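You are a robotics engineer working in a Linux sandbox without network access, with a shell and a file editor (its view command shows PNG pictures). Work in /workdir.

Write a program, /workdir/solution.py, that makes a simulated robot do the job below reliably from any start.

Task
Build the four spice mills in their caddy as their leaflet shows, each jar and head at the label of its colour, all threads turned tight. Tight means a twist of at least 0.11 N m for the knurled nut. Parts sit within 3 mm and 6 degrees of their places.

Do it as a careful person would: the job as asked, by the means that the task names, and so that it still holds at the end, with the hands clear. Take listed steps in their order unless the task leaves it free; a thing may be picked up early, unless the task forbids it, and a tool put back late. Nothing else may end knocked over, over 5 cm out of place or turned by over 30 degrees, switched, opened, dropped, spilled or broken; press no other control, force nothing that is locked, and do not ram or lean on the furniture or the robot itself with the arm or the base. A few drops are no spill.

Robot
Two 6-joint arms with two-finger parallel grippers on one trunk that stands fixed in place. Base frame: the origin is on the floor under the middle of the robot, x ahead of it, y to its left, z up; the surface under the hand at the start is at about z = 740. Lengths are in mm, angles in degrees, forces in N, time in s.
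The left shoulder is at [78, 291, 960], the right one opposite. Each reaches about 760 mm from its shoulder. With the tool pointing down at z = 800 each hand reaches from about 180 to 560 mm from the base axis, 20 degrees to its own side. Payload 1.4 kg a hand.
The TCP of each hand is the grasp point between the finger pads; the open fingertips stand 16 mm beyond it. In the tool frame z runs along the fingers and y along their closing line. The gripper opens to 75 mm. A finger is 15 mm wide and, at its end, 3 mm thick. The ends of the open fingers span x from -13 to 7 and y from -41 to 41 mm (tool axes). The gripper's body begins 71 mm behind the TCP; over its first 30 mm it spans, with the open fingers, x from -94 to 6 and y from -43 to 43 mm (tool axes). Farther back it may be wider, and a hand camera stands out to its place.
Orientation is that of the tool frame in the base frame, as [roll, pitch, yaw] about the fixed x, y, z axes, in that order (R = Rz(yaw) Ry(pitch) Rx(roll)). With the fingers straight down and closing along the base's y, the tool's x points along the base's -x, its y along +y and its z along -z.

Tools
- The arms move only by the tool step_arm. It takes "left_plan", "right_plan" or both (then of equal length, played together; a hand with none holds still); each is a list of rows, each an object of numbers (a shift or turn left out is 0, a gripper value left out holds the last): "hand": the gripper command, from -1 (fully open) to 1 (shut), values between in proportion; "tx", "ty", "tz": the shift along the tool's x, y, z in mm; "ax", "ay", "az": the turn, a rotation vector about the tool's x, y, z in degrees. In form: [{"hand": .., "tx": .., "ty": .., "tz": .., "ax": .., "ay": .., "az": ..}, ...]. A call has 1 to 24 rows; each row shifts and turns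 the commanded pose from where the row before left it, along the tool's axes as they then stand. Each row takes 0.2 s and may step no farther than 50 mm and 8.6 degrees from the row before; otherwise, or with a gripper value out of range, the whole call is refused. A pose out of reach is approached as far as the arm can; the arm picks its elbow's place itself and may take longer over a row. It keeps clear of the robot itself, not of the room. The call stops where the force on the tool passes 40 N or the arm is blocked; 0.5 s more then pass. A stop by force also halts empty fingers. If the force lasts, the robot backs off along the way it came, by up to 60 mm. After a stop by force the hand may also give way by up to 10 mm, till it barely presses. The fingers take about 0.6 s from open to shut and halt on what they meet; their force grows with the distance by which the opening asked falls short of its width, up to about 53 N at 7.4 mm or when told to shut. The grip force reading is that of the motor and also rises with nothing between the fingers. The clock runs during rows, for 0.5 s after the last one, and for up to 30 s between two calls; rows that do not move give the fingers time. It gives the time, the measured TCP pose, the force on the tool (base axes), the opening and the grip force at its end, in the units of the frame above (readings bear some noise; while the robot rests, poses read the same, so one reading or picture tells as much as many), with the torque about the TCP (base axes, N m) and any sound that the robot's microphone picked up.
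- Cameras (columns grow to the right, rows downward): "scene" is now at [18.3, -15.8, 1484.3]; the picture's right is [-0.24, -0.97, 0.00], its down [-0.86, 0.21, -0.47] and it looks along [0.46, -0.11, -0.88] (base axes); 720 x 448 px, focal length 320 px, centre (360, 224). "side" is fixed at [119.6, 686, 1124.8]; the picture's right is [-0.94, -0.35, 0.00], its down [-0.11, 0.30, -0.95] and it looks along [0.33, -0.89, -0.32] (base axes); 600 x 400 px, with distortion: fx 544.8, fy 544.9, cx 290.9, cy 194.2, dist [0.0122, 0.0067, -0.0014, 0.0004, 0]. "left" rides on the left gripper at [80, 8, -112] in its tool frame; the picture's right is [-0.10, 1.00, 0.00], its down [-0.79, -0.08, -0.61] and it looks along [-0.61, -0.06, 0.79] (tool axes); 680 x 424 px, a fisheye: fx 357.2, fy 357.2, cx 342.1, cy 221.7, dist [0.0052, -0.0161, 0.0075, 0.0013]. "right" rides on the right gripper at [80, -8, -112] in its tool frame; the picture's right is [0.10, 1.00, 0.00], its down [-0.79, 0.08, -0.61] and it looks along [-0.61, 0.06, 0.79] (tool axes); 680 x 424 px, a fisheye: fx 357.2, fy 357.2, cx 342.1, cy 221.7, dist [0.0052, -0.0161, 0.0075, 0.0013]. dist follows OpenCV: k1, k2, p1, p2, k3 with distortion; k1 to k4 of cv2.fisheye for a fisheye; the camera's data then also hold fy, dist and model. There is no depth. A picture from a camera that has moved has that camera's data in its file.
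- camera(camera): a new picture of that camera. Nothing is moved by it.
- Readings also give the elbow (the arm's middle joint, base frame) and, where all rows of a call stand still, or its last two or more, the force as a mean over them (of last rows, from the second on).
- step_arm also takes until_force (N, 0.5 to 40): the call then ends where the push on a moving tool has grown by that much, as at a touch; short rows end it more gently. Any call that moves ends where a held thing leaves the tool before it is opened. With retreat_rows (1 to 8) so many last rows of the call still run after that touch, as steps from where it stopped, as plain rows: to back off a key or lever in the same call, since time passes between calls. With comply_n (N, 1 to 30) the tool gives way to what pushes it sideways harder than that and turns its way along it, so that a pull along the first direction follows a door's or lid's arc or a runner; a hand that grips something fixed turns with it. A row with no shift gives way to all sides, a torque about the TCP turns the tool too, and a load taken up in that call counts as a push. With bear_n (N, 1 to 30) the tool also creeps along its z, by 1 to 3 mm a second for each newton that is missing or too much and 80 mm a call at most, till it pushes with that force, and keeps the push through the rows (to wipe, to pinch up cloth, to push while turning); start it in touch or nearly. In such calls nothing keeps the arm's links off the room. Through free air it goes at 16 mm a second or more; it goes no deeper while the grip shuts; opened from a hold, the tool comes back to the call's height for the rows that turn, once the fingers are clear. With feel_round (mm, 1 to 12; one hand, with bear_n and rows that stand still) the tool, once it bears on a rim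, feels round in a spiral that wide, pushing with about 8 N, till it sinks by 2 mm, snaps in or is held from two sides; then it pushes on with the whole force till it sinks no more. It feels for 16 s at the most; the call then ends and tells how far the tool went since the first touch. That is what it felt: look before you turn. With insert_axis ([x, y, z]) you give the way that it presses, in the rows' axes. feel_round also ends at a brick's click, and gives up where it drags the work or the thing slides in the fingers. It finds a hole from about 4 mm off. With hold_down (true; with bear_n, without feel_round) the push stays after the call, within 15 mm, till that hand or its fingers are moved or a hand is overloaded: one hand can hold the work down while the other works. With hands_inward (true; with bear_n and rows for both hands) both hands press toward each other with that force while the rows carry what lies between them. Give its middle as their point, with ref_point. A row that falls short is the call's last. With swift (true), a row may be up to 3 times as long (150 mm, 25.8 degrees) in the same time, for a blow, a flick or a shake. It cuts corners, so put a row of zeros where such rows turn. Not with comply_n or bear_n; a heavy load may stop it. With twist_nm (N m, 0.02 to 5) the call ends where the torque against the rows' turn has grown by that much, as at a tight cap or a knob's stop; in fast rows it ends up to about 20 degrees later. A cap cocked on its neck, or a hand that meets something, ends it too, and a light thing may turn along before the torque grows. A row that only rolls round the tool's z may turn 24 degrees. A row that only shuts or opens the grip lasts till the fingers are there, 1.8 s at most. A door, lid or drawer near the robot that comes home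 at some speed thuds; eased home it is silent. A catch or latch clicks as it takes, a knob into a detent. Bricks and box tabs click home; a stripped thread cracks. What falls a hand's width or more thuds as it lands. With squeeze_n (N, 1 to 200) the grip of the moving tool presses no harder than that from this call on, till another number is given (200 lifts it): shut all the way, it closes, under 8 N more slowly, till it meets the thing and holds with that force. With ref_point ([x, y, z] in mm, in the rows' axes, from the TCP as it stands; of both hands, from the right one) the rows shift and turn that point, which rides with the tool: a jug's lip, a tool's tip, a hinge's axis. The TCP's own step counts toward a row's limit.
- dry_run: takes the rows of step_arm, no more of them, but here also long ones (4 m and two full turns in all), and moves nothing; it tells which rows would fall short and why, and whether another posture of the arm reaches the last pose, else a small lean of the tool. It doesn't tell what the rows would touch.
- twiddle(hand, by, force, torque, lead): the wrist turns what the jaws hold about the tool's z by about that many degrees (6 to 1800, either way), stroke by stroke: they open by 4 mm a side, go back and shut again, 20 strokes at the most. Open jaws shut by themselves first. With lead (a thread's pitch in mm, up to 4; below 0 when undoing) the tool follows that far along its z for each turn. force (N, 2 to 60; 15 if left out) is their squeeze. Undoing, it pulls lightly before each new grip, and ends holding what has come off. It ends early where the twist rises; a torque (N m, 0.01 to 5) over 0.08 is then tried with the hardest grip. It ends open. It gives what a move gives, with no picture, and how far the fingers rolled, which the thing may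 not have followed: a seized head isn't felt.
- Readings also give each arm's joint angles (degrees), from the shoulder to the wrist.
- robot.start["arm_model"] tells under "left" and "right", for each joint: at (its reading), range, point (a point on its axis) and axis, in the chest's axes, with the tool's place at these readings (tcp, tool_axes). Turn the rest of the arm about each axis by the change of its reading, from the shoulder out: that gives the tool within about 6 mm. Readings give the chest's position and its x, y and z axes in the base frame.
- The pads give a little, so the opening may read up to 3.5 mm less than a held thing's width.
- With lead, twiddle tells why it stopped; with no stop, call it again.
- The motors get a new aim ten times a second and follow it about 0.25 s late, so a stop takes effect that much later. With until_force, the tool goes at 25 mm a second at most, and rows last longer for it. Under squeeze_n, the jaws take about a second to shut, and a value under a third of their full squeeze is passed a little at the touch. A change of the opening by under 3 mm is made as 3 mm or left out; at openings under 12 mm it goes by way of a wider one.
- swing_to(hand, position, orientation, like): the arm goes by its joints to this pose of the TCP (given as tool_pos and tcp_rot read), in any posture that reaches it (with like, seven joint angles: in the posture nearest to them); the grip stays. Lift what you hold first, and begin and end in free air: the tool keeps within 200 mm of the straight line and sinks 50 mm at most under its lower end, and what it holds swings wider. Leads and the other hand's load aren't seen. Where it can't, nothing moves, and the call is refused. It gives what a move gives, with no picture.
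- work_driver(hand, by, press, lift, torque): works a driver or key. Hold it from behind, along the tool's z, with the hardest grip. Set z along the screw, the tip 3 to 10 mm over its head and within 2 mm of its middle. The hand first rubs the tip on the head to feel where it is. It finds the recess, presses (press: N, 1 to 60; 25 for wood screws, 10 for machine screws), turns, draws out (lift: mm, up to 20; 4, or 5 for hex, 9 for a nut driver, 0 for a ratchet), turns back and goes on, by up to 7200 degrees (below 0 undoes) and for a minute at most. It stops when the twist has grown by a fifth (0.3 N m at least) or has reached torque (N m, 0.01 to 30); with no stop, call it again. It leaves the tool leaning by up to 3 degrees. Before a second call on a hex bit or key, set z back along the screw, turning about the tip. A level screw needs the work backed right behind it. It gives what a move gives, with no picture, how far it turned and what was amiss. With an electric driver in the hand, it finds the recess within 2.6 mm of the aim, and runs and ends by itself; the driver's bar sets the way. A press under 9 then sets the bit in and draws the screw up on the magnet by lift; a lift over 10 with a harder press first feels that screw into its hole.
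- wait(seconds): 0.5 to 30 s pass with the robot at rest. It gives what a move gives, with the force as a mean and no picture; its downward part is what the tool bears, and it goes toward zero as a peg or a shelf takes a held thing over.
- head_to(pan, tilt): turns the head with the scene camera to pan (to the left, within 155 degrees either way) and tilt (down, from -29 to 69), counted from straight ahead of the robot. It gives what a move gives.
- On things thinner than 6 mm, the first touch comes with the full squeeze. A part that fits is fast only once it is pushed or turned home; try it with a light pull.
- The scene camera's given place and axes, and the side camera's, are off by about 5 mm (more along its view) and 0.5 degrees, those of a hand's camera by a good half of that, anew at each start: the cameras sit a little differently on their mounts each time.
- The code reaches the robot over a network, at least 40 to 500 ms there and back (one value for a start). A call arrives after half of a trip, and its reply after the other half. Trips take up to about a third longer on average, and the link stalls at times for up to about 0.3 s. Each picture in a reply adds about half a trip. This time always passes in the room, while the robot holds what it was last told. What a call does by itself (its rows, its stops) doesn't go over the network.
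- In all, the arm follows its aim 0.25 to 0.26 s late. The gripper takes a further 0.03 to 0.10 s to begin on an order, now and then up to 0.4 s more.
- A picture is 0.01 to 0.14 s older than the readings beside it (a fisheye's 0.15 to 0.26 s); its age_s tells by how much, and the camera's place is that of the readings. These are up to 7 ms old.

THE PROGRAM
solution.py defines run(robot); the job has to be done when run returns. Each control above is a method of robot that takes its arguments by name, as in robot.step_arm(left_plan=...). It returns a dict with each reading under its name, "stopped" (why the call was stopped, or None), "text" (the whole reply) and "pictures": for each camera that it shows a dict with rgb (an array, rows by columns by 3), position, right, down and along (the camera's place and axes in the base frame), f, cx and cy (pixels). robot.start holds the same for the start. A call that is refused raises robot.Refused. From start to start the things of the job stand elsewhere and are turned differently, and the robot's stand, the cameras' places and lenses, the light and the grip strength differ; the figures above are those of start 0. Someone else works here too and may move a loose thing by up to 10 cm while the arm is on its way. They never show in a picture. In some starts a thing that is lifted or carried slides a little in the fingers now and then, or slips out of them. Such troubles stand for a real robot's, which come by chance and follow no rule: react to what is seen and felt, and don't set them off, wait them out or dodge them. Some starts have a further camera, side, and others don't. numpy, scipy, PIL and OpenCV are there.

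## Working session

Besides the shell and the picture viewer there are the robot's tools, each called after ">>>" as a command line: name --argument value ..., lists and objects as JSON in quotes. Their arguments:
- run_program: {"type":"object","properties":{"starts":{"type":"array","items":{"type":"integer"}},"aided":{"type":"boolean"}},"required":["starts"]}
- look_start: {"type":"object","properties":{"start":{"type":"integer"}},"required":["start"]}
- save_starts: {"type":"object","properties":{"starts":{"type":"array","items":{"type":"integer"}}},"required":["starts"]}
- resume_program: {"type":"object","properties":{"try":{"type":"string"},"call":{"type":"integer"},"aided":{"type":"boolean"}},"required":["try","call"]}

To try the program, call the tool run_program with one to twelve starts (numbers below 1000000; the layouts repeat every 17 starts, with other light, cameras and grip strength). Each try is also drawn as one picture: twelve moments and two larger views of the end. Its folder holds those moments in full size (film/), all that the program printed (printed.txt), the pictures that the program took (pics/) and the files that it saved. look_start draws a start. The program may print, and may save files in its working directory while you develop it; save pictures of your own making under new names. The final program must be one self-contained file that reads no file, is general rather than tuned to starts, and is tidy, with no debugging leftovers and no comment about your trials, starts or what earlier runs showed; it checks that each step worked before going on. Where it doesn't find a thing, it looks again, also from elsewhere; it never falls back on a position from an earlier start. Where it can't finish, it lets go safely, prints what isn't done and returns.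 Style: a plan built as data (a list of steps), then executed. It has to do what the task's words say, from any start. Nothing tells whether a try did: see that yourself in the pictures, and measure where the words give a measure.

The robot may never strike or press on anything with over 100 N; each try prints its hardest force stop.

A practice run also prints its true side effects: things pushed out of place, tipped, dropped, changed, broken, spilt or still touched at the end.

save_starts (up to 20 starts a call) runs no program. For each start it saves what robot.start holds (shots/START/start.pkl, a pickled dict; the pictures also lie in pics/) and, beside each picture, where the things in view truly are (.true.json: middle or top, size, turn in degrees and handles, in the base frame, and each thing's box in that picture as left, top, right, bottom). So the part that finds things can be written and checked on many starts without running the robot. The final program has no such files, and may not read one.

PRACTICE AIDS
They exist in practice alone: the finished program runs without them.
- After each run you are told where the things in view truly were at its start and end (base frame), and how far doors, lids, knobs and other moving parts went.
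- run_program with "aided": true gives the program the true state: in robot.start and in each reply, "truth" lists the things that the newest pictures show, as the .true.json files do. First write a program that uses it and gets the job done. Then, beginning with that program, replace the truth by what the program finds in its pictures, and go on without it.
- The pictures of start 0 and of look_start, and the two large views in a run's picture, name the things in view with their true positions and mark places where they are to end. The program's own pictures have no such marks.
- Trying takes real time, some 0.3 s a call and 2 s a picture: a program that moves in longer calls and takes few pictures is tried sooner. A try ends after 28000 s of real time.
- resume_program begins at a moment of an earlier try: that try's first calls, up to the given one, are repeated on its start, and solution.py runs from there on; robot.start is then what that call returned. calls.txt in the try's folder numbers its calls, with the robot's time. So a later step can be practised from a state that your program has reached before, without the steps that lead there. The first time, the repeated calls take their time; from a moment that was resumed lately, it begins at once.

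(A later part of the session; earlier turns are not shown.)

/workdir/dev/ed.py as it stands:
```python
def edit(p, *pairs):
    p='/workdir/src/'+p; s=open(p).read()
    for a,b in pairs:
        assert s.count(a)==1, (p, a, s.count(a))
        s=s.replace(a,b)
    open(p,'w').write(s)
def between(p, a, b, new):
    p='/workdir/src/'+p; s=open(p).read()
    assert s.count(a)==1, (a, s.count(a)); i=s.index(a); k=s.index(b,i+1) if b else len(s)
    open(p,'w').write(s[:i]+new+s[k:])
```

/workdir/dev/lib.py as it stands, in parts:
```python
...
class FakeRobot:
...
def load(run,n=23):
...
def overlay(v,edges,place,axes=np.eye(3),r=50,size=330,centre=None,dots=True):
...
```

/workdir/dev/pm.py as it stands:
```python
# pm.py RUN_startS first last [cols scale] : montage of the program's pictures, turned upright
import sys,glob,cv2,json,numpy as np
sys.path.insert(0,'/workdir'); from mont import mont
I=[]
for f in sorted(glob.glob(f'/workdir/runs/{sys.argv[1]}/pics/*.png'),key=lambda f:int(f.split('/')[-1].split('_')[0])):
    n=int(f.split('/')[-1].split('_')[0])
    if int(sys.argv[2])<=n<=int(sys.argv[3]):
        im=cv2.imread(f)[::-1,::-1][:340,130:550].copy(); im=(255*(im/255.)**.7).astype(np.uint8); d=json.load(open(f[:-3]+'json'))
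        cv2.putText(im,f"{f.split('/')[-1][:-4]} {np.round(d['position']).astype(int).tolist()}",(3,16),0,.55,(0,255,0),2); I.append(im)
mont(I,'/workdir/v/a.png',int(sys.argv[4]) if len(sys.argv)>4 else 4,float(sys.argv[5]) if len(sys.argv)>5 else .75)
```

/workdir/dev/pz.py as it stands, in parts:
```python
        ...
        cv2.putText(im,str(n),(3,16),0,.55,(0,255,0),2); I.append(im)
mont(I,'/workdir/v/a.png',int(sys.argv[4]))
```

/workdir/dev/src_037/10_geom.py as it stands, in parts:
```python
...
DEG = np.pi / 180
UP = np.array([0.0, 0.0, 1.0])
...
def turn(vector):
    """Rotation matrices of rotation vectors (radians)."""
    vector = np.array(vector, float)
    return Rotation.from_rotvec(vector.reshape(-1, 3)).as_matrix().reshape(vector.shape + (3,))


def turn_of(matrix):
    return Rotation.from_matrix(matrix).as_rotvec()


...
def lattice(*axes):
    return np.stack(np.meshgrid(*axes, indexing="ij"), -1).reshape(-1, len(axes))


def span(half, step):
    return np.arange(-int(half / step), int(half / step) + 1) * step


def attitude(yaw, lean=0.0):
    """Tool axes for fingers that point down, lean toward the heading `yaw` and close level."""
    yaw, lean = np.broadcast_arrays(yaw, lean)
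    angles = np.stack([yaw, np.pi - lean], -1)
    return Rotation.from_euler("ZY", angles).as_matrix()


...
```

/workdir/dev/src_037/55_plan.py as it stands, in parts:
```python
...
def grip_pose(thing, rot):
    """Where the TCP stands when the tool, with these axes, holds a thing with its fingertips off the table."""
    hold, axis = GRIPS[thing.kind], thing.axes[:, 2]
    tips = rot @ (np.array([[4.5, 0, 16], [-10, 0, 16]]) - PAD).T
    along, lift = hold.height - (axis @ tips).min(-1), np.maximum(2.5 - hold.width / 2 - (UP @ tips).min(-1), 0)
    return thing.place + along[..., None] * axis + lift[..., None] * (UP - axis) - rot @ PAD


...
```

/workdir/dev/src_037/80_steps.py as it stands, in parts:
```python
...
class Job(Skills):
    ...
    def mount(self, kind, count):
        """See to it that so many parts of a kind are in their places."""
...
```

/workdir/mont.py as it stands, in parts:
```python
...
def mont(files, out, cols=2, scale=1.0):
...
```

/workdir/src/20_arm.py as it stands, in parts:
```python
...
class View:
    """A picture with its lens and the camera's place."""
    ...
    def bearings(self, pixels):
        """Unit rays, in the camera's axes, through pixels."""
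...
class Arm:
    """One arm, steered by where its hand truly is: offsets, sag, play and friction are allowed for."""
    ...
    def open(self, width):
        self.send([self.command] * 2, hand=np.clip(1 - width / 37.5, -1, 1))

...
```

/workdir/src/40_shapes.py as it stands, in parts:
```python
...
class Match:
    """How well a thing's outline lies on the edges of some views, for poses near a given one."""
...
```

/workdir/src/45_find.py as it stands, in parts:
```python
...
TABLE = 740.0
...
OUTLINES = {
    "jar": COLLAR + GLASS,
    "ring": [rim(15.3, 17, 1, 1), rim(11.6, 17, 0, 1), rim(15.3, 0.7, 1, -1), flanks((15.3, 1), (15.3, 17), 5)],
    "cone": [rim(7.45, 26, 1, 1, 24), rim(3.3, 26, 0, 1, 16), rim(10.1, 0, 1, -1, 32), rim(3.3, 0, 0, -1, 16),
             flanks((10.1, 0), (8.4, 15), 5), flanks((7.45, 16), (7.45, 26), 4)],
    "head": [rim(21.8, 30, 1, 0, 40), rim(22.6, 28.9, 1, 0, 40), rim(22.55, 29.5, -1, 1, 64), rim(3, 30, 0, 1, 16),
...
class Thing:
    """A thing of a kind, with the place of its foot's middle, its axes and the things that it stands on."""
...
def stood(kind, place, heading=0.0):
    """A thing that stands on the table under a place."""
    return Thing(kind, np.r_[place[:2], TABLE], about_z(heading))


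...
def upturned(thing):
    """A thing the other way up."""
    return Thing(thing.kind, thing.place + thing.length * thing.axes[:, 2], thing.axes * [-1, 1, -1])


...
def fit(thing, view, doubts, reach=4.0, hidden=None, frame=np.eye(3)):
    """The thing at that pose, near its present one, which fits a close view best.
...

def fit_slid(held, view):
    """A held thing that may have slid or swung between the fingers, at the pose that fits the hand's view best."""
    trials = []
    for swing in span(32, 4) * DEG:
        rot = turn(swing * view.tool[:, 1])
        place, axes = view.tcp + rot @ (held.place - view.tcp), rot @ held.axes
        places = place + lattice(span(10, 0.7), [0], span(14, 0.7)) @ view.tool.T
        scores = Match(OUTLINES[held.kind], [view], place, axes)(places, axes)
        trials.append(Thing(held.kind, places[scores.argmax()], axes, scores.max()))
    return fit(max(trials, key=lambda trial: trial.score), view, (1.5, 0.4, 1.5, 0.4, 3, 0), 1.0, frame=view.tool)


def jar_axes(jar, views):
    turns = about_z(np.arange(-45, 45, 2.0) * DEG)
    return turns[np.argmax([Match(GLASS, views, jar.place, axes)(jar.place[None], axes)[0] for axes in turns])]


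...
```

```bash
cd /workdir/dev; cat > pv.py <<'E'
# views from a clean run's own pictures (uncalibrated)
from s1 import *
def picview(run,n,width=38.):
    f=glob.glob(f'/workdir/runs/{run}/pics/{n:03d}_*.png')[0]; d=json.load(open(f[:-3]+'json')); d['rgb']=cv2.imread(f)[...,::-1].copy()
    side=f.split('_')[-1][:-4]; v=View(d); a=Arm(FakeRobot(0),side)
    v.tool=v.axes@a.mount[1].T; v.tcp=v.place-v.tool@a.mount[0]; v.side=side; v.width=width
    return v
def draw(v,t,r=60):
    im=overlay(v,OUTLINES[t.kind],t.place,t.axes,r,300); cv2.putText(im,f'{t.score:.2f}',(3,14),0,.5,(0,255,0)); return im
E
cat > /tmp/t.py <<'E'
from pv import *
I=[]
print([int(os.path.basename(f).split('_')[0]) for f in sorted(glob.glob('/workdir/runs/037_start67/pics/6*.png'))])
for n,px in ((801,None),(803,None)):
    v=picview('037_start67',n)
    best=[]
    for up in (0,1):
        T=[]
        # cast over the picture's middle
        for u in lattice(np.arange(300,381,20),np.arange(100,221,20)):
            b=v.axes@v.bearings(u); p=v.place+b*(TABLE+7-v.place[2])/b[2]
            t=stood('nut',p); t=upturned(t) if up else t
            m=Match(OUTLINES['nut'],[v],t.place,t.axes); P=t.place+lattice(span(7,.7),span(7,.7),[0]); s=m(P,t.axes); T.append(Thing('nut',P[s.argmax()],t.axes,s.max()))
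        t=max(T,key=lambda t:t.score); t=fit(t,v,(6,6,6,2,2,0),4); print(n,up,t.place,round(t.score,2)); I.append(draw(v,t))
mont(I,'/workdir/v/a.png',4)
E
PYTHONPATH=. python /tmp/t.py
```

```text
Traceback (most recent call last):
  File "/tmp/t.py", line 1, in <module>
    from pv import *
  File "/workdir/dev/pv.py", line 2, in <module>
    from s1 import *
  File "/workdir/dev/s1.py", line 1, in <module>
    from lib import *
  File "/workdir/dev/lib.py", line 5, in <module>
    for f in sorted(glob.glob('/workdir/src/*.py')): exec(compile(open(f).read(),f,'exec'))
                                                     ~~~~^^^^^^^^^^^^^^^^^^^^^^^^^^^^^^^^^^
  File "/workdir/src/10_geom.py", line 6, in <module>
    import cv2
ModuleNotFoundError: No module named 'cv2'
```

View /workdir/v/a.png

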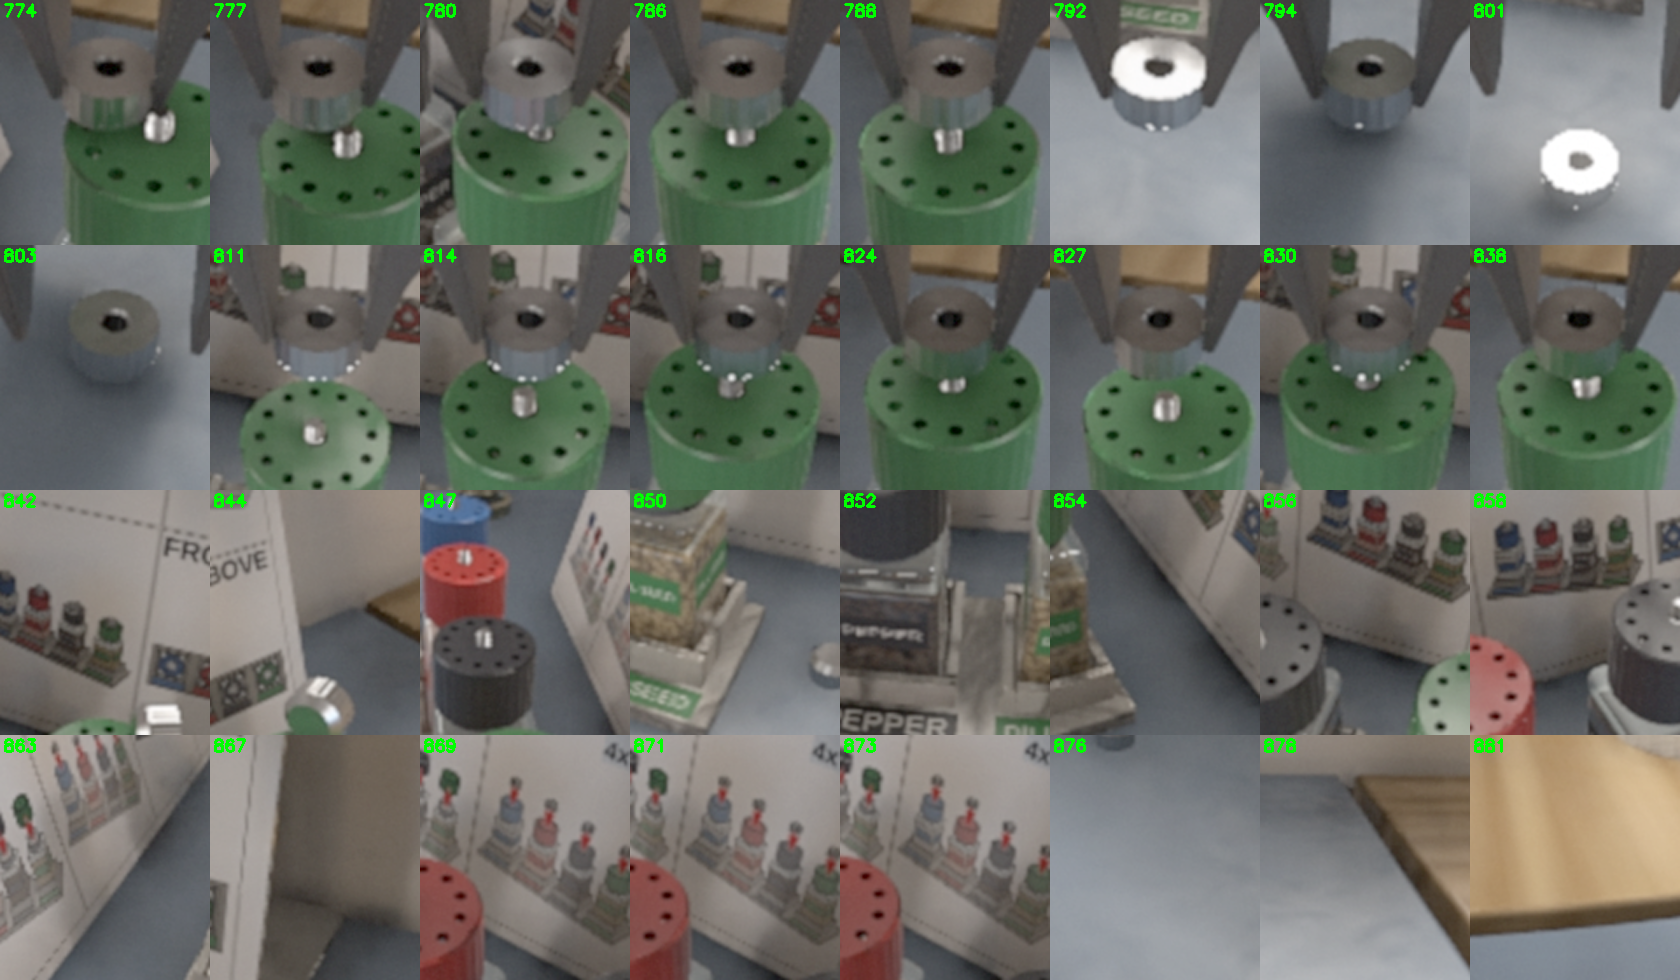

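```bash
cd /workdir/dev; cp /tmp/t.py u2.py; python u2.py
```

```text
[603, 607, 609, 615, 617, 619, 629, 633, 635, 643, 645, 647, 655, 659, 661, 670, 672, 674, 676, 679, 683, 685, 690, 693, 695]
801 0 [ 394.32 -277.63  742.43] 1.2
801 1 [ 392.75 -277.98  754.84] 1.81
803 0 [ 397.39 -277.18  738.58] 1.1
803 1 [ 397.44 -277.28  748.85] 1.5
```

View /workdir/v/a.png

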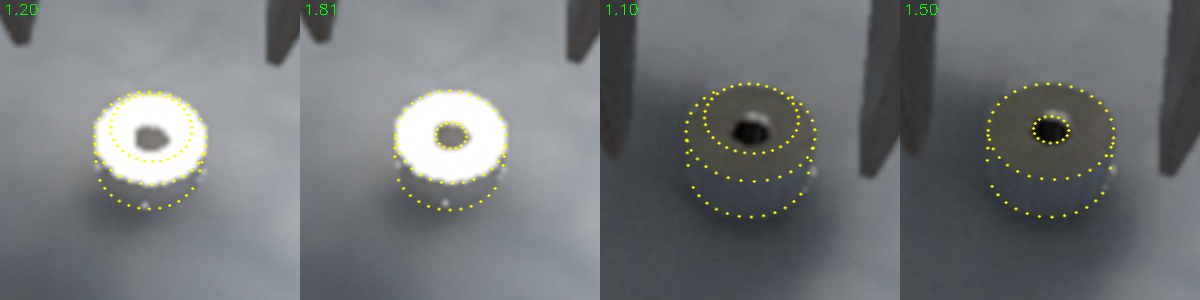

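```bash
cd /workdir/dev; cat ../runs/037_start65/printed.txt | head -5;  ls ../runs/037_start65/pics | grep png | sed 's/.png//' | sort -n | awk -F_ '$1>60 && $1<260' | tr '\n' ' '; python pm.py 037_start65 125 200 6 .5
```

```text
mount: the red jar has swung in the fingers
mount: the red jar has swung in the fingers
mount: the left arm was stopped: stopped in row 24 (left hand): the held thing left the tool; the commanded pose is now the measured one
mount: the red jar cannot be found
mount: there is no way to stand the red jar on the table
061_left 064_left 066_left 073_left 076_left 080_left 082_left 087_right 091_right 094_right 097_right 099_right 101_right 104_right 109_left 111_left 113_left 120_left 124_left 126_left 137_left 146_right 148_right 150_right 162_right 165_right 167_right 175_right 182_left 184_left 186_left 196_left 199_left 201_left 208_left 210_left 214_left 216_left 219_left 222_left 226_left 228_left 231_left 235_left 239_left 242_left 244_left 247_left 249_left 251_left 255_right 259_right 
```

View /workdir/v/a.png

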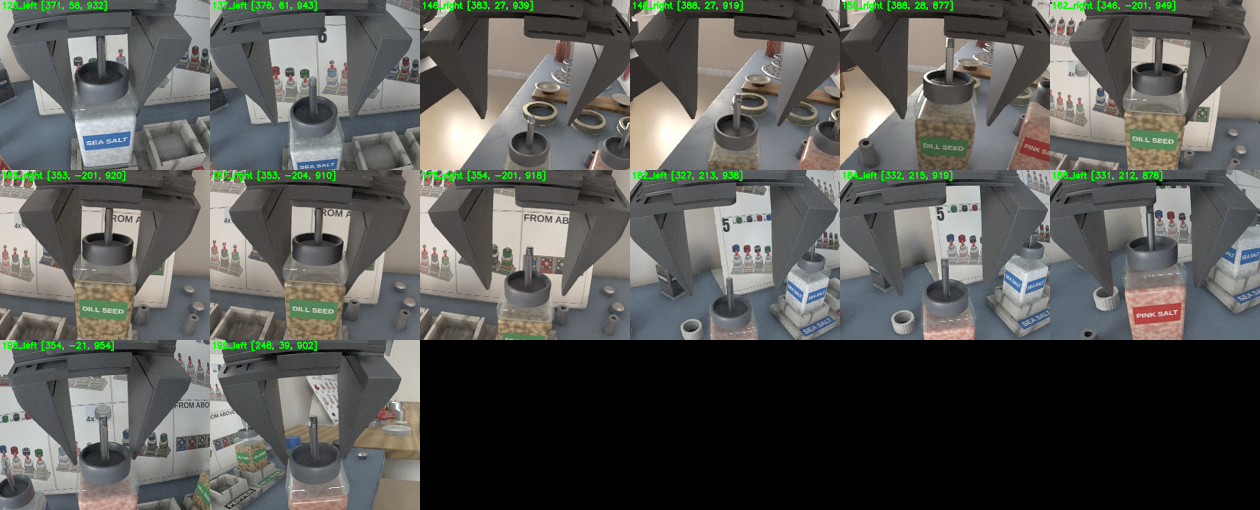

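```bash
cd /workdir/dev; cat > /tmp/e.py <<'E'
from ed import *
between('45_find.py','def fit_slid','def jar_axes','''def fit_slid(held, view):
    """A held thing that may have slid or swung between the fingers, at the pose that fits the hand's view best."""
    trials, shifts = [], lattice(span(10, 0.7), [0], span(6, 0.7)) @ view.tool.T
    for swing, drop in lattice(span(32, 4) * DEG, np.arange(-5, 0.25 * held.length + 15, 10)):
        rot = turn(swing * view.tool[:, 1])
        place, axes = view.tcp + rot @ (held.place - drop * held.axes[:, 2] - view.tcp), rot @ held.axes
        match = Match(OUTLINES[held.kind], [view], place, axes)
        scores = match(place + shifts, axes)
        trials.append(Thing(held.kind, place + shifts[scores.argmax()], axes, scores.max()))
    return fit(max(trials, key=lambda trial: trial.score), view, (1.5, 0.4, 1.5, 0.4, 3, 0), 1.0, frame=view.tool)


''')
E
cp /tmp/e.py e_.py; python e_.py
cat > u3.py <<'E'
from pv import *
I=[]
for n in (126,162,196,199):
  v=picview('037_start65',n,45.)
  best=[]
  for dy in (-2,-1,0,1,2):
    lean=np.arctan2(-v.tool[2,0],-v.tool[2,2])
    h=np.cross(v.tool[:,1],UP); h/=np.linalg.norm(h); ax=np.array([h,np.cross(UP,h),UP]).T
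    t=Thing('jar',np.zeros(3),ax); t.place=v.tcp-grip_pose(t,v.tool)+dy*v.tool[:,1]
    t0=time.time(); f=fit_slid(t,v); best.append((f.score,dy,f,t,time.time()-t0))
  s,dy,f,t,dt=max(best,key=lambda b:b[0]); print(n,round(lean/DEG),dy,round(s,2),(f.place-t.place),turn_of(v.tool.T@f.axes@t.axes.T@v.tool)/DEG,round(dt,1),[round(b[0],2) for b in best]); I.append(draw(v,f,None))
mont(I,'/workdir/v/a.png',4)
E
python u3.py
```

```text
126 11 0 0.91 [-3.78  0.34  2.64] [-0.03  3.68 -0.  ] 0.6 [0.88, 0.84, 0.91, 0.91, 0.83]
162 23 0 1.25 [0.1  0.07 3.2 ] [0.36 1.03 0.  ] 0.5 [0.76, 0.97, 1.25, 1.23, 1.16]
196 23 2 0.72 [-47.03   4.16 -17.93] [ 0.06 31.16  0.02] 0.5 [0.69, 0.68, 0.61, 0.6, 0.72]
199 33 -1 0.86 [  0.03  -0.14 -33.28] [-0.05 -6.6   0.  ] 0.5 [0.71, 0.86, 0.64, 0.49, 0.61]
```

View /workdir/v/a.png

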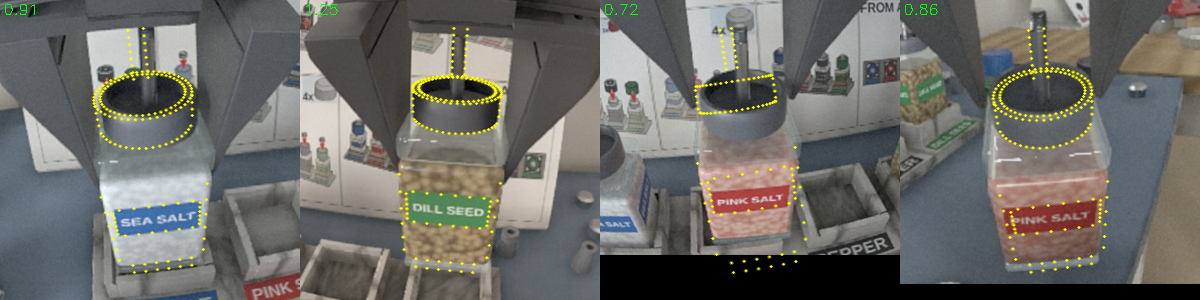

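```bash
cd /workdir/dev; cat > u3.py <<'E'
from pv import *
I=[]
for n in (126,162,196,199):
  v=picview('037_start65',n,45.)
  best=[]
  lean=np.arctan2(-v.tool[2,0],-v.tool[2,2]) if n!=199 else lean
  for dy in (-3,-2,-1,0,1,2,3):
    ax=v.tool@attitude(0,lean).T
    t=Thing('jar',np.zeros(3),ax); t.place=v.tcp-v.tool@attitude(0,lean).T@grip_pose(Thing('jar',np.zeros(3)),attitude(0,lean))+dy*v.tool[:,1]
    t0=time.time(); f=fit_slid(t,v); best.append((f.score,dy,f,t,time.time()-t0))
  s,dy,f,t,dt=max(best,key=lambda b:b[0]); print(n,round(lean/DEG),dy,round(s,2),(f.place-t.place)@t.axes,turn_of(v.tool.T@f.axes@t.axes.T@v.tool)/DEG,round(dt,1),[round(b[0],2) for b in best]); I.append(draw(v,f,None))
  tips=(v.tcp+np.array([[4.5,0,16],[-10,0,16]])@v.tool.T-f.place)@f.axes; print('   tips',tips)
mont(I,'/workdir/v/a.png',4)
E
python u3.py
```

```text
126 11 -1 1.2 [-3.48  0.01  2.52] [0.39 3.19 0.01] 0.6 [0.85, 0.83, 1.2, 1.11, 0.68, 0.74, 0.68]
   tips [[-3.55  0.68 46.36]
 [10.51  0.68 49.91]]
162 23 0 1.31 [0.16 0.15 3.09] [0.13 1.08 0.  ] 0.6 [0.79, 0.84, 1.23, 1.31, 1.29, 1.0, 0.81]
   tips [[-4.1  -0.25 45.84]
 [ 9.11 -0.25 51.82]]
196 23 -2 0.86 [-16.37   0.   -37.75] [0.09 7.82 0.01] 0.6 [0.65, 0.86, 0.81, 0.83, 0.66, 0.65, 0.59]
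   tips [[ 1.34  1.89 87.75]
 [13.79  1.89 95.18]]
199 23 -1 1.02 [-15.53  -0.05 -31.85] [0.19 3.23 0.01] 0.6 [0.78, 0.9, 1.02, 1.01, 0.76, 0.66, 0.65]
   tips [[ 7.84  0.82 81.42]
 [20.84  0.82 87.83]]
```

View /workdir/v/a.png

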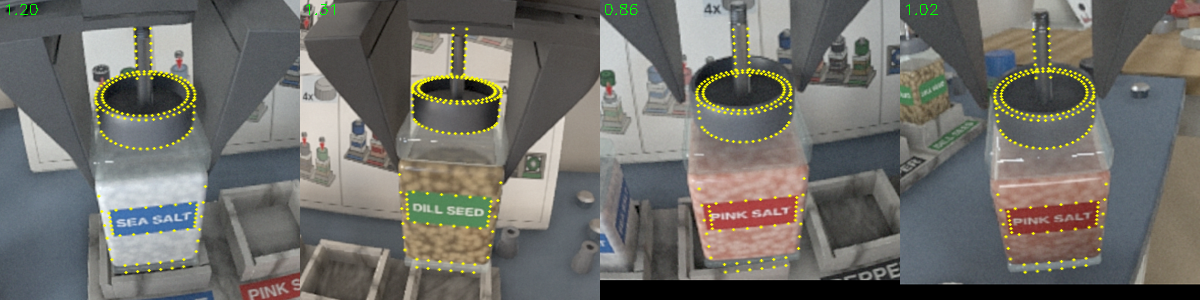

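```bash
cd /workdir/dev; cat > u4.py <<'E'
from pv import *
I=[]
for n in (196,199,201):
  v=picview('037_start65',n,45.)
  lean=23*DEG; T=[]
  for dy in (-1.5,-.5):
    ax=v.tool@attitude(0,lean).T
    t=Thing('jar',np.zeros(3),ax); t.place=v.tcp-ax@grip_pose(Thing('jar',np.zeros(3)),attitude(0,lean))+dy*v.tool[:,1]
    for sw,dx,dz in lattice(span(32,4)*DEG,np.arange(-40,11,10),np.arange(-45,6,10)):
        rot=turn(sw*v.tool[:,1]); place=v.tcp+rot@(t.place+ax@[dx,0,dz]-v.tcp); axes=rot@ax
        P=place+lattice(span(5,.7),[0],span(5,.7))@axes.T; s=Match(OUTLINES['jar'],[v],place,axes)(P,axes)
        T.append(Thing('jar',P[s.argmax()],axes,s.max()))
  f=fit(max(T,key=lambda t:t.score),v,(1.5,.6,1.5,.6,3,1),1.,frame=v.tool)
  print(n,round(f.score,2),(f.place-t.place)@t.axes,turn_of(v.tool.T@f.axes@t.axes.T@v.tool)/DEG); I.append(draw(v,f,None))
  tips=(v.tcp+np.array([[4.5,0,16],[-10,0,16],[-1,0,11]])@v.tool.T-f.place)@f.axes; print('   tips',tips.tolist())
mont(I,'/workdir/v/a.png',4)
E
python u4.py; sed -n '184,200p' ../runs/037_start65/calls.txt
```

```text
196 1.27 [-17.88   0.18 -26.54] [0.09 1.8  0.35]
   tips [[12.380728882877825, 0.4768062753795388, 75.97140540429544], [25.542969663124758, 0.5656763384362343, 82.0539640562689], [15.275877729972622, 0.502359126258487, 82.81738672219119]]
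199 1.38 [-17.88   0.12 -25.71] [0.16 0.91 0.17]
   tips [[13.579890521702957, 0.34013370221979927, 74.93890126965435], [26.835599915208242, 0.3834233692829091, 80.81548994674087], [16.581544159291912, 0.34289102103223507, 81.73890625767774]]
201 1.4 [-17.71   0.21 -26.11] [0.08 1.03 0.24]
   tips [[13.241776401468286, 0.3795197252483449, 75.35784522645369], [26.48479455531059, 0.4406470422588183, 81.26282055477785], [16.22880293285458, 0.39564169285663026, 82.16426958752278]]
184 462.7 s step_arm
185 463.0 s camera
186 468.9 s step_arm
187 469.9 s step_arm
188 470.2 s camera
189 476.1 s step_arm
190 477.5 s step_arm
191 477.9 s camera
192 483.7 s step_arm
193 484.0 s camera
194 490.1 s step_arm
195 494.9 s step_arm
196 495.1 s camera
197 501.0 s step_arm
198 502.0 s step_arm
199 502.3 s camera
200 525.3 s step_arm
```

View /workdir/v/a.png

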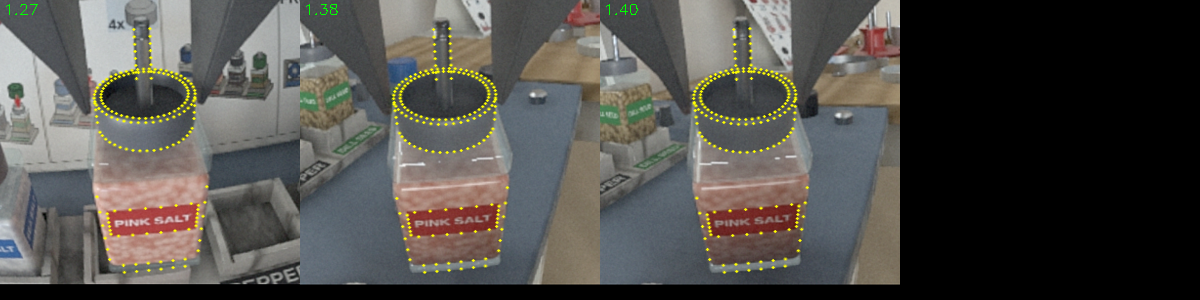

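```bash
cd /workdir/runs; grep -h candidate 02[4-9]*/log.txt 03*/log.txt | awk '{print}' | cut -c1-120 | head -120
```

```text
[967] candidate nut [ 394.75 -304.25  740.  ] 1.48 3
[294] candidate jar [343.5 185.5 740. ] 0.36 2
[296] candidate jar [413.5 184.  740. ] 0.26 3
[299] candidate jar [ 469.5  -355.25  740.  ] 0.21 2
[315] candidate jar [413.5  183.75 740.  ] 0.36 2
[317] candidate jar [343.5 185.5 740. ] 0.33 3
[320] candidate jar [ 470.   -356.75  740.  ] 0.23 2
[336] candidate jar [412.75 183.   740.  ] 0.39 2
[338] candidate jar [341.25 184.75 740.  ] 0.32 3
[341] candidate jar [ 467.5  -357.25  740.  ] 0.21 2
[357] candidate jar [343.75 185.   740.  ] 0.34 2
[359] candidate jar [413.5  183.25 740.  ] 0.28 3
[362] candidate jar [ 468. -358.  740.] 0.21 2
[378] candidate jar [342.75 183.75 740.  ] 0.34 2
[383] candidate jar [413.  183.5 740. ] 0.28 3
[387] candidate jar [ 468.25 -357.25  740.  ] 0.23 2
[398] candidate cone [496.25 224.75 740.  ] 1.02 4
[637] candidate nut [ 487.   -447.25  740.  ] 1.04 5
[1241] candidate nut [ 359.   -472.25  740.  ] 1.12 5
[1118] candidate nut [594.5 284.  740. ] 0.46 3
[1120] candidate nut [587.75 -50.25 740.  ] 0.34 3
[1122] candidate nut [461.75 260.25 740.  ] 0.35 4
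[1177] candidate nut [595.25 283.75 740.  ] 0.41 8
[1179] candidate nut [495.75 295.5  740.  ] 0.37 8
[1185] candidate nut [571.25 316.   740.  ] 0.42 9
[1196] candidate nut [595.5  283.75 740.  ] 0.39 2
[1198] candidate nut [576.75 318.75 740.  ] 0.32 3
[1201] candidate nut [611.75 297.75 740.  ] 0.31 4
[1260] candidate nut [ 716.25 -504.    740.  ] 0.35 4
[1264] candidate nut [572.5  316.75 740.  ] 0.35 8
[1267] candidate nut [595.5  283.75 740.  ] 0.36 10
[1278] candidate nut [612.25 296.   740.  ] 0.4 2
[1281] candidate nut [593.   285.25 740.  ] 0.38 3
[1284] candidate nut [571.5  315.75 740.  ] 0.38 4
[1346] candidate nut [ 715.25 -507.    740.  ] 0.33 4
[1350] candidate nut [575.25 318.25 740.  ] 0.36 9
[1353] candidate nut [498.5 296.  740. ] 0.35 8
[1364] candidate nut [572.25 316.75 740.  ] 0.45 2
[1366] candidate nut [596.75 284.25 740.  ] 0.29 3
[1368] candidate nut [711.5 105.  740. ] 0.19 3
[1426] candidate nut [ 715.25 -506.25  740.  ] 0.41 4
[1429] candidate nut [580.25 279.   740.  ] 0.41 8
[1431] candidate nut [496.5 296.  740. ] 0.35 8
[1444] candidate nut [500.25 284.75 740.  ] 0.3 2
[1448] candidate nut [ 581.5  -131.25  740.  ] 0.27 2
[1450] candidate nut [585.5  -51.25 740.  ] 0.35 4
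[1507] candidate nut [ 715.5 -506.5  740. ] 0.37 4
[1510] candidate nut [578.25 279.5  740.  ] 0.42 7
[1515] candidate nut [501.25 296.25 740.  ] 0.35 7
[1526] candidate nut [596.  284.5 740. ] 0.39 2
[1528] candidate nut [574.75 318.   740.  ] 0.28 3
[1531] candidate nut [545.5  282.25 740.  ] 0.19 4
[1588] candidate nut [ 714.5  -505.75  740.  ] 0.37 4
[1592] candidate nut [570.  315.5 740. ] 0.34 8
[1595] candidate nut [496.5  290.75 740.  ] 0.3 7
[129] candidate jar [302.25  67.5  740.  ] 0.98 5
[225] candidate jar [404.75 145.25 740.  ] 1.09 5
[440] candidate cone [ 385.5 -244.   740. ] 1.25 4
[929] candidate nut [356.5 -10.  740. ] 1.21 5
[398] candidate cone [478.75 198.25 740.  ] 1.17 5
[105] candidate nut [ 525.75 -274.75  740.  ] 0.96 5
[302] candidate jar [426.5  135.75 740.  ] 0.49 2
[304] candidate jar [293.   223.25 740.  ] 0.2 3
[309] candidate jar [345.   141.25 740.  ] 0.16 4
[364] candidate jar [256.75 301.5  740.  ] 0.22 5
[367] candidate jar [ 394.25 -253.5   740.  ] 0.21 9
[372] candidate jar [ 273.  -393.5  740. ] 0.19 6
[383] candidate jar [426.75 136.75 740.  ] 0.37 2
[385] candidate jar [280.   131.25 740.  ] 0.3 4
[390] candidate jar [338.5  89.  740. ] 0.3 6
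[446] candidate jar [257.   300.75 740.  ] 0.27 6
[449] candidate jar [397.25 328.   740.  ] 0.24 8
[452] candidate jar [405.25 275.   740.  ] 0.22 9
[465] candidate jar [373.   130.75 740.  ] 0.45 2
[471] candidate jar [439.25 128.5  740.  ] 0.32 3
[474] candidate jar [372.25 -54.   740.  ] 0.28 6
[527] candidate jar [ 401.25 -161.75  740.  ] 0.28 10
[530] candidate jar [ 247.75 -424.75  740.  ] 0.16 5
[532] candidate jar [ 388.25 -492.    740.  ] 0.21 5
[543] candidate jar [427. 135. 740.] 0.4 2
[545] candidate jar [280.5  132.75 740.  ] 0.3 4
[550] candidate jar [338.    88.25 740.  ] 0.25 6
[606] candidate jar [257.25 301.75 740.  ] 0.27 6
[609] candidate jar [394.75 326.5  740.  ] 0.2 8
[612] candidate jar [ 321.25 -370.25  740.  ] 0.27 4
[625] candidate jar [373.75 129.25 740.  ] 0.43 2
[631] candidate jar [439.   129.75 740.  ] 0.27 3
[634] candidate jar [ 400.75 -158.25  740.  ] 0.27 5
[686] candidate jar [289.   334.75 740.  ] 0.29 3
[691] candidate jar [402.25 271.5  740.  ] 0.21 8
[693] candidate jar [459.5  326.25 740.  ] 0.23 8
[198] candidate cone [612.25  29.5  740.  ] 0.97 2
[460] candidate cone [ 334.5 -123.   740. ] 1.46 5
[594] candidate head [ 356.75 -512.25  740.  ] 1.65 5
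[303] candidate jar [315.25 266.   740.  ] [0. 0. 1.] 0.35 2
[305] candidate jar [313.25 188.   740.  ] [0. 0. 1.] 0.27 4
[307] candidate jar [ 529.   -254.75  740.  ] [0. 0. 1.] 0.27 3
[313] candidate jar [360.34 -82.73 765.49] [0.58 0.8  0.12] 0.88 5
[303] candidate ring [ 379.25 -221.5   740.  ] [0. 0. 1.] 1.65 5
[337] candidate ring [266. 145. 740.] [0. 0. 1.] 1.6 3
[339] candidate ring [488.25 145.   740.  ] [0. 0. 1.] 1.74 5
[590] candidate head [ 376.75 -325.75  740.  ] [0. 0. 1.] 1.64 5
[191] candidate jar [329.75 107.75 740.  ] [0. 0. 1.] 0.94 5
[154] candidate cone [ 313.   -260.25  740.  ] [0. 0. 1.] 0.29 2
[157] candidate cone [ 454.   -371.75  740.  ] [0. 0. 1.] 0.24 3
[160] candidate cone [ 359.25 -232.5   740.  ] [0. 0. 1.] 0.24 4
[171] candidate cone [ 363.97 -106.56  749.04] [ 0.22 -0.97 -0.08] 0.92 7
[123] candidate cone [ 355.25 -256.5   740.  ] [0. 0. 1.] 0.24 2
[126] candidate cone [ 547.75 -490.75  740.  ] [0. 0. 1.] 0.28 2
[129] candidate cone [ 310.75 -472.    740.  ] [0. 0. 1.] 0.21 6
[138] candidate cone [ 360.32 -424.57  749.35] [-0.73 -0.68 -0.13] 0.88 8
[212] candidate cone [305. 126. 740.] [0. 0. 1.] 0.3 3
[215] candidate cone [ 324.5 -110.5  740. ] [0. 0. 1.] 0.36 5
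[221] candidate cone [ 356.  -135.5  740. ] [0. 0. 1.] 0.27 6
[231] candidate cone [ 365.87 -140.13  750.16] [-0.54  0.84 -0.09] 0.84 9
[143] candidate cone [ 583.25 -334.75  740.  ] [0. 0. 1.] 0.28 2
[146] candidate cone [407.5  -29.25 740.  ] [0. 0. 1.] 0.28 2
[149] candidate cone [341.5 -16.5 740. ] [0. 0. 1.] 0.19 3
[159] candidate cone [ 265.05 -291.25  750.12] [-0.21 -0.97 -0.12] 1.04 6
[126] candidate cone [460.  335.5 740. ] [0. 0. 1.] 0.27 2
```

```bash
cd /workdir/dev; cat > u5.py <<'E'
import glob,re,numpy as np
np.set_printoptions(precision=1,suppress=True,linewidth=200)
D={}
for f in sorted(glob.glob('/workdir/runs/03[2-6]*/log.txt')+glob.glob('/workdir/runs/025*/log.txt')):
    first=False
    for l in open(f):
        if ' lifted ' in l: first=True
        m=re.match(r'\[(\d+)\] load (\w+) \[(.*?)\] \[(.*?)\] ([\d.]+)',l)
        if m and first:
            first=False; D.setdefault(m[2],[]).append((*map(float,m[3].split()),float(m[4].split()[1]),float(m[5]),f.split('/')[-2],m[1]))
for k,v in D.items():
    a=np.array([x[:5] for x in v]); n=np.hypot(a[:,0],a[:,2]); print(k,len(a),'pct',np.percentile(n,[50,90,97]),'score',np.percentile(a[:,4],[0,3,10,50]).round(2).tolist())
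    for i in np.argsort(-n)[:6]: print('    ',v[i])
E
python u5.py
```

```text
jar 157 pct [0.9 2.  4. ] score [0.71, 0.97, 1.04, 1.27]
     (21.55, -0.08, 14.92, 19.41, 0.71, '035_start2', '250')
     (-8.17, 0.04, 23.7, -12.68, 1.35, '034_start0', '248')
     (-0.87, 0.13, 7.21, -3.38, 0.99, '025_start39', '154')
     (2.91, 0.04, 6.12, -0.73, 1.38, '035_start7', '413')
     (1.37, 0.36, 5.19, -1.43, 1.38, '025_start32', '153')
     (0.54, 0.66, 3.29, -1.58, 1.38, '032_start53', '186')
ring 93 pct [0.4 0.9 1.3] score [1.11, 1.21, 1.31, 1.49]
     (0.75, 0.12, 2.4, 0.27, 1.38, '025_start36', '332')
     (-0.05, 0.12, 1.99, 0.03, 1.62, '032_start53', '350')
     (-1.42, 0.4, 1.14, -0.29, 1.92, '025_start39', '103')
     (0.74, 0.18, -0.91, 2.87, 1.55, '032_start37', '393')
     (-1.04, 0.25, -0.45, 0.08, 1.72, '032_start55', '298')
     (-0.57, 0.6, 0.93, 0.02, 1.74, '032_start48', '376')
cone 158 pct [0.9 1.8 2.8] score [0.43, 0.85, 1.16, 1.46]
     (-11.59, 0.19, 15.6, -27.98, 1.27, '034_start0', '177')
     (-17.16, 0.09, -7.77, -20.94, 1.82, '034_start2', '270')
     (-1.52, -0.19, -5.23, 1.03, 1.16, '032_start56', '444')
     (-2.94, 0.22, -2.09, -0.1, 1.73, '032_start53', '475')
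     (-3.25, -0.02, 0.26, -0.27, 1.63, '035_start13', '186')
     (-1.86, 0.71, 1.77, -0.66, 1.42, '035_start2', '286')
head 89 pct [0.4 1.1 1.4] score [1.14, 1.3, 1.37, 1.59]
     (1.15, 0.41, 14.11, 1.83, 1.38, '032_start47', '555')
     (-0.44, 0.4, 3.71, 1.06, 1.59, '032_start34', '479')
     (-1.18, 0.49, -0.87, 0.44, 1.5, '032_start56', '505')
     (-1.16, 0.43, -0.69, 0.39, 1.63, '032_start60', '481')
     (-0.03, 0.04, 1.21, 3.21, 1.72, '032_start37', '589')
     (-0.34, 0.63, -1.15, 0.35, 1.74, '025_start32', '524')
nut 101 pct [0.8 1.8 2.4] score [0.86, 1.05, 1.12, 1.39]
     (0.54, 0.28, 3.53, 0.89, 1.37, '032_start56', '863')
     (0.95, 0.08, 2.64, -0.24, 1.27, '032_start35', '833')
     (-1.47, 0.04, 2.29, -0.3, 1.39, '035_start13', '212')
     (2.11, 0.18, -1.18, 2.91, 1.51, '025_start43', '1146')
     (-1.2, 0.27, 1.95, 0.23, 1.55, '025_start28', '1170')
     (-1.11, 0.11, 1.99, 0.25, 1.12, '025_start40', '1073')
```

```bash
cd /workdir/dev; grep -n "lying" ../src/*.py; grep -h "spot" ../runs/035*/log.txt | awk '{print $3, $(NF)}' | sort | awk '{k=$1; if(k!="cone"&&k!="caddy")k="jar"; a[k]=a[k]" "$NF} END{for(k in a)print k, a[k]}' | cut -c1-400
```

```text
../src/45_find.py:81:    def lying(self):
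../src/45_find.py:90:        x, y, _ = self.axes[:, 2 if self.lying else 0]
../src/45_find.py:202:    if thing.kind == "head" and not thing.lying:
../src/45_find.py:277:def find_lying(kind, views, place, known):
../src/45_find.py:278:    """The thing of a kind, lying on its side near a place, that fits some views best."""
../src/50_room.py:83:            if thing.kind in TOPS and not thing.lying:
../src/55_plan.py:11:# Leans (degrees) of the tool from the axis of a standing thing, and of a lying one.
../src/55_plan.py:64:    if thing.lying:
../src/55_plan.py:102:    best, leans = {}, TIPPED if thing.lying else leans
../src/60_job.py:146:                yield find_lying(thing.kind, nearby(views, place, 330), place, known)
../src/60_job.py:158:                if found.score > max(SURE[thing.kind], 0.75 * found.lying) and found.seen > 1:
../src/70_skills.py:57:        turning = {"jar": 1.0, "caddy": 0.15}.get(thing.kind, 2.0 * thing.lying) * min(doubt, 3)
../src/70_skills.py:58:        hidden = covered_by([*self.room.without(thing), *hiding] + [thing] * int(thing.lying))
../src/70_skills.py:112:        if thing.kind == "jar" or thing.lying:
../src/70_skills.py:256:        self.let_go(grip.arm, stop if stop.lying else stood(stop.kind, stop.place, stop.yaw))
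../src/80_steps.py:36:        for part in [part for kind in ORDER[1:] for part in self.loose(kind) if not part.lying]:
../src/80_steps.py:55:                           + 12 * part.lying + 10 * HOPELESS * (part.colour not in (None, goal.colour))
../src/80_steps.py:123:            if part.lying:
../src/80_steps.py:125:                note('RIGHT', part, part.place, round(part.yaw / DEG), take.arm.side, 'lean', take.lean, put.lean, round(take.cost, 1), round(put.cost, 1), stop.place, stop.lying, round(stop.yaw / DEG))  #DEV
../src/80_steps.py:128:        if part.lying:
../src/80_steps.py:210:        for part in [part for kind in ORDER for part in self.loose(kind) if part.lying]:
jar  0.94 0.97 1.05 1.08 1.1 1.11 1.12 1.12 1.13 1.13 1.13 1.18 1.21 1.22 1.22 1.22 1.28 1.28 1.29 1.3 1.3 1.31 1.31 1.31 1.32 1.32 1.33 1.33 1.34 1.34 1.38 1.4 1.22 1.24 1.27 1.28 1.28 1.3 1.32 1.34 1.39 1.4 1.4 1.41 1.43 1.45 1.5 0.96 1.06 1.06 1.07 1.07 1.12 1.14 1.16 1.17 1.18 1.19 1.19 1.2 1.2 1.21 1.21 1.22 1.22 1.22 1.23 1.23 1.24 1.25 1.26 1.26 1.26 1.27 1.27 1.28 1.29 1.29 1.3 1.3 1.3 1.3
caddy  1.66 1.68 1.71 1.71 1.75 1.75 1.76 1.76 1.78 1.79 1.81 1.83 1.84 1.84 1.85 1.85 1.85 1.86 1.86 1.87 1.87 1.88 1.88 1.89 1.89 1.89 1.9 1.9 1.9 1.91 1.92 1.93 1.93 1.93 1.93 1.95 1.96 1.96 1.96 1.97 1.98 1.99 1.99 1.99 2.0 2.0 2.0 2.0 2.01 2.01 2.01 2.01 2.02 2.03 2.03 2.03 2.04 2.05 2.05 2.06 2.06 2.07 2.07 2.07 2.07 2.08 2.09 2.09 2.09 2.09 2.1 2.12 2.13 2.14 2.14 2.16 2.18 2.2 2.21 2.26 2.
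cone  0.78 0.83 0.87 0.9 0.95 0.96 1.0 1.0 1.0 1.01 1.05 1.06 1.08 1.08 1.08 1.09 1.1 1.11 1.11 1.12 1.12 1.12 1.13 1.14 1.2 1.21 1.22 1.24 1.25 1.27 1.28 1.28 1.33 1.33 1.34 1.34 1.34 1.34 1.36 1.38 1.38 1.46 1.48 1.5 1.5 1.54 1.55 1.56 1.56 1.59 1.6 1.64 1.67 1.67 1.67 1.7 1.73 1.75 1.77 1.8 1.91
```

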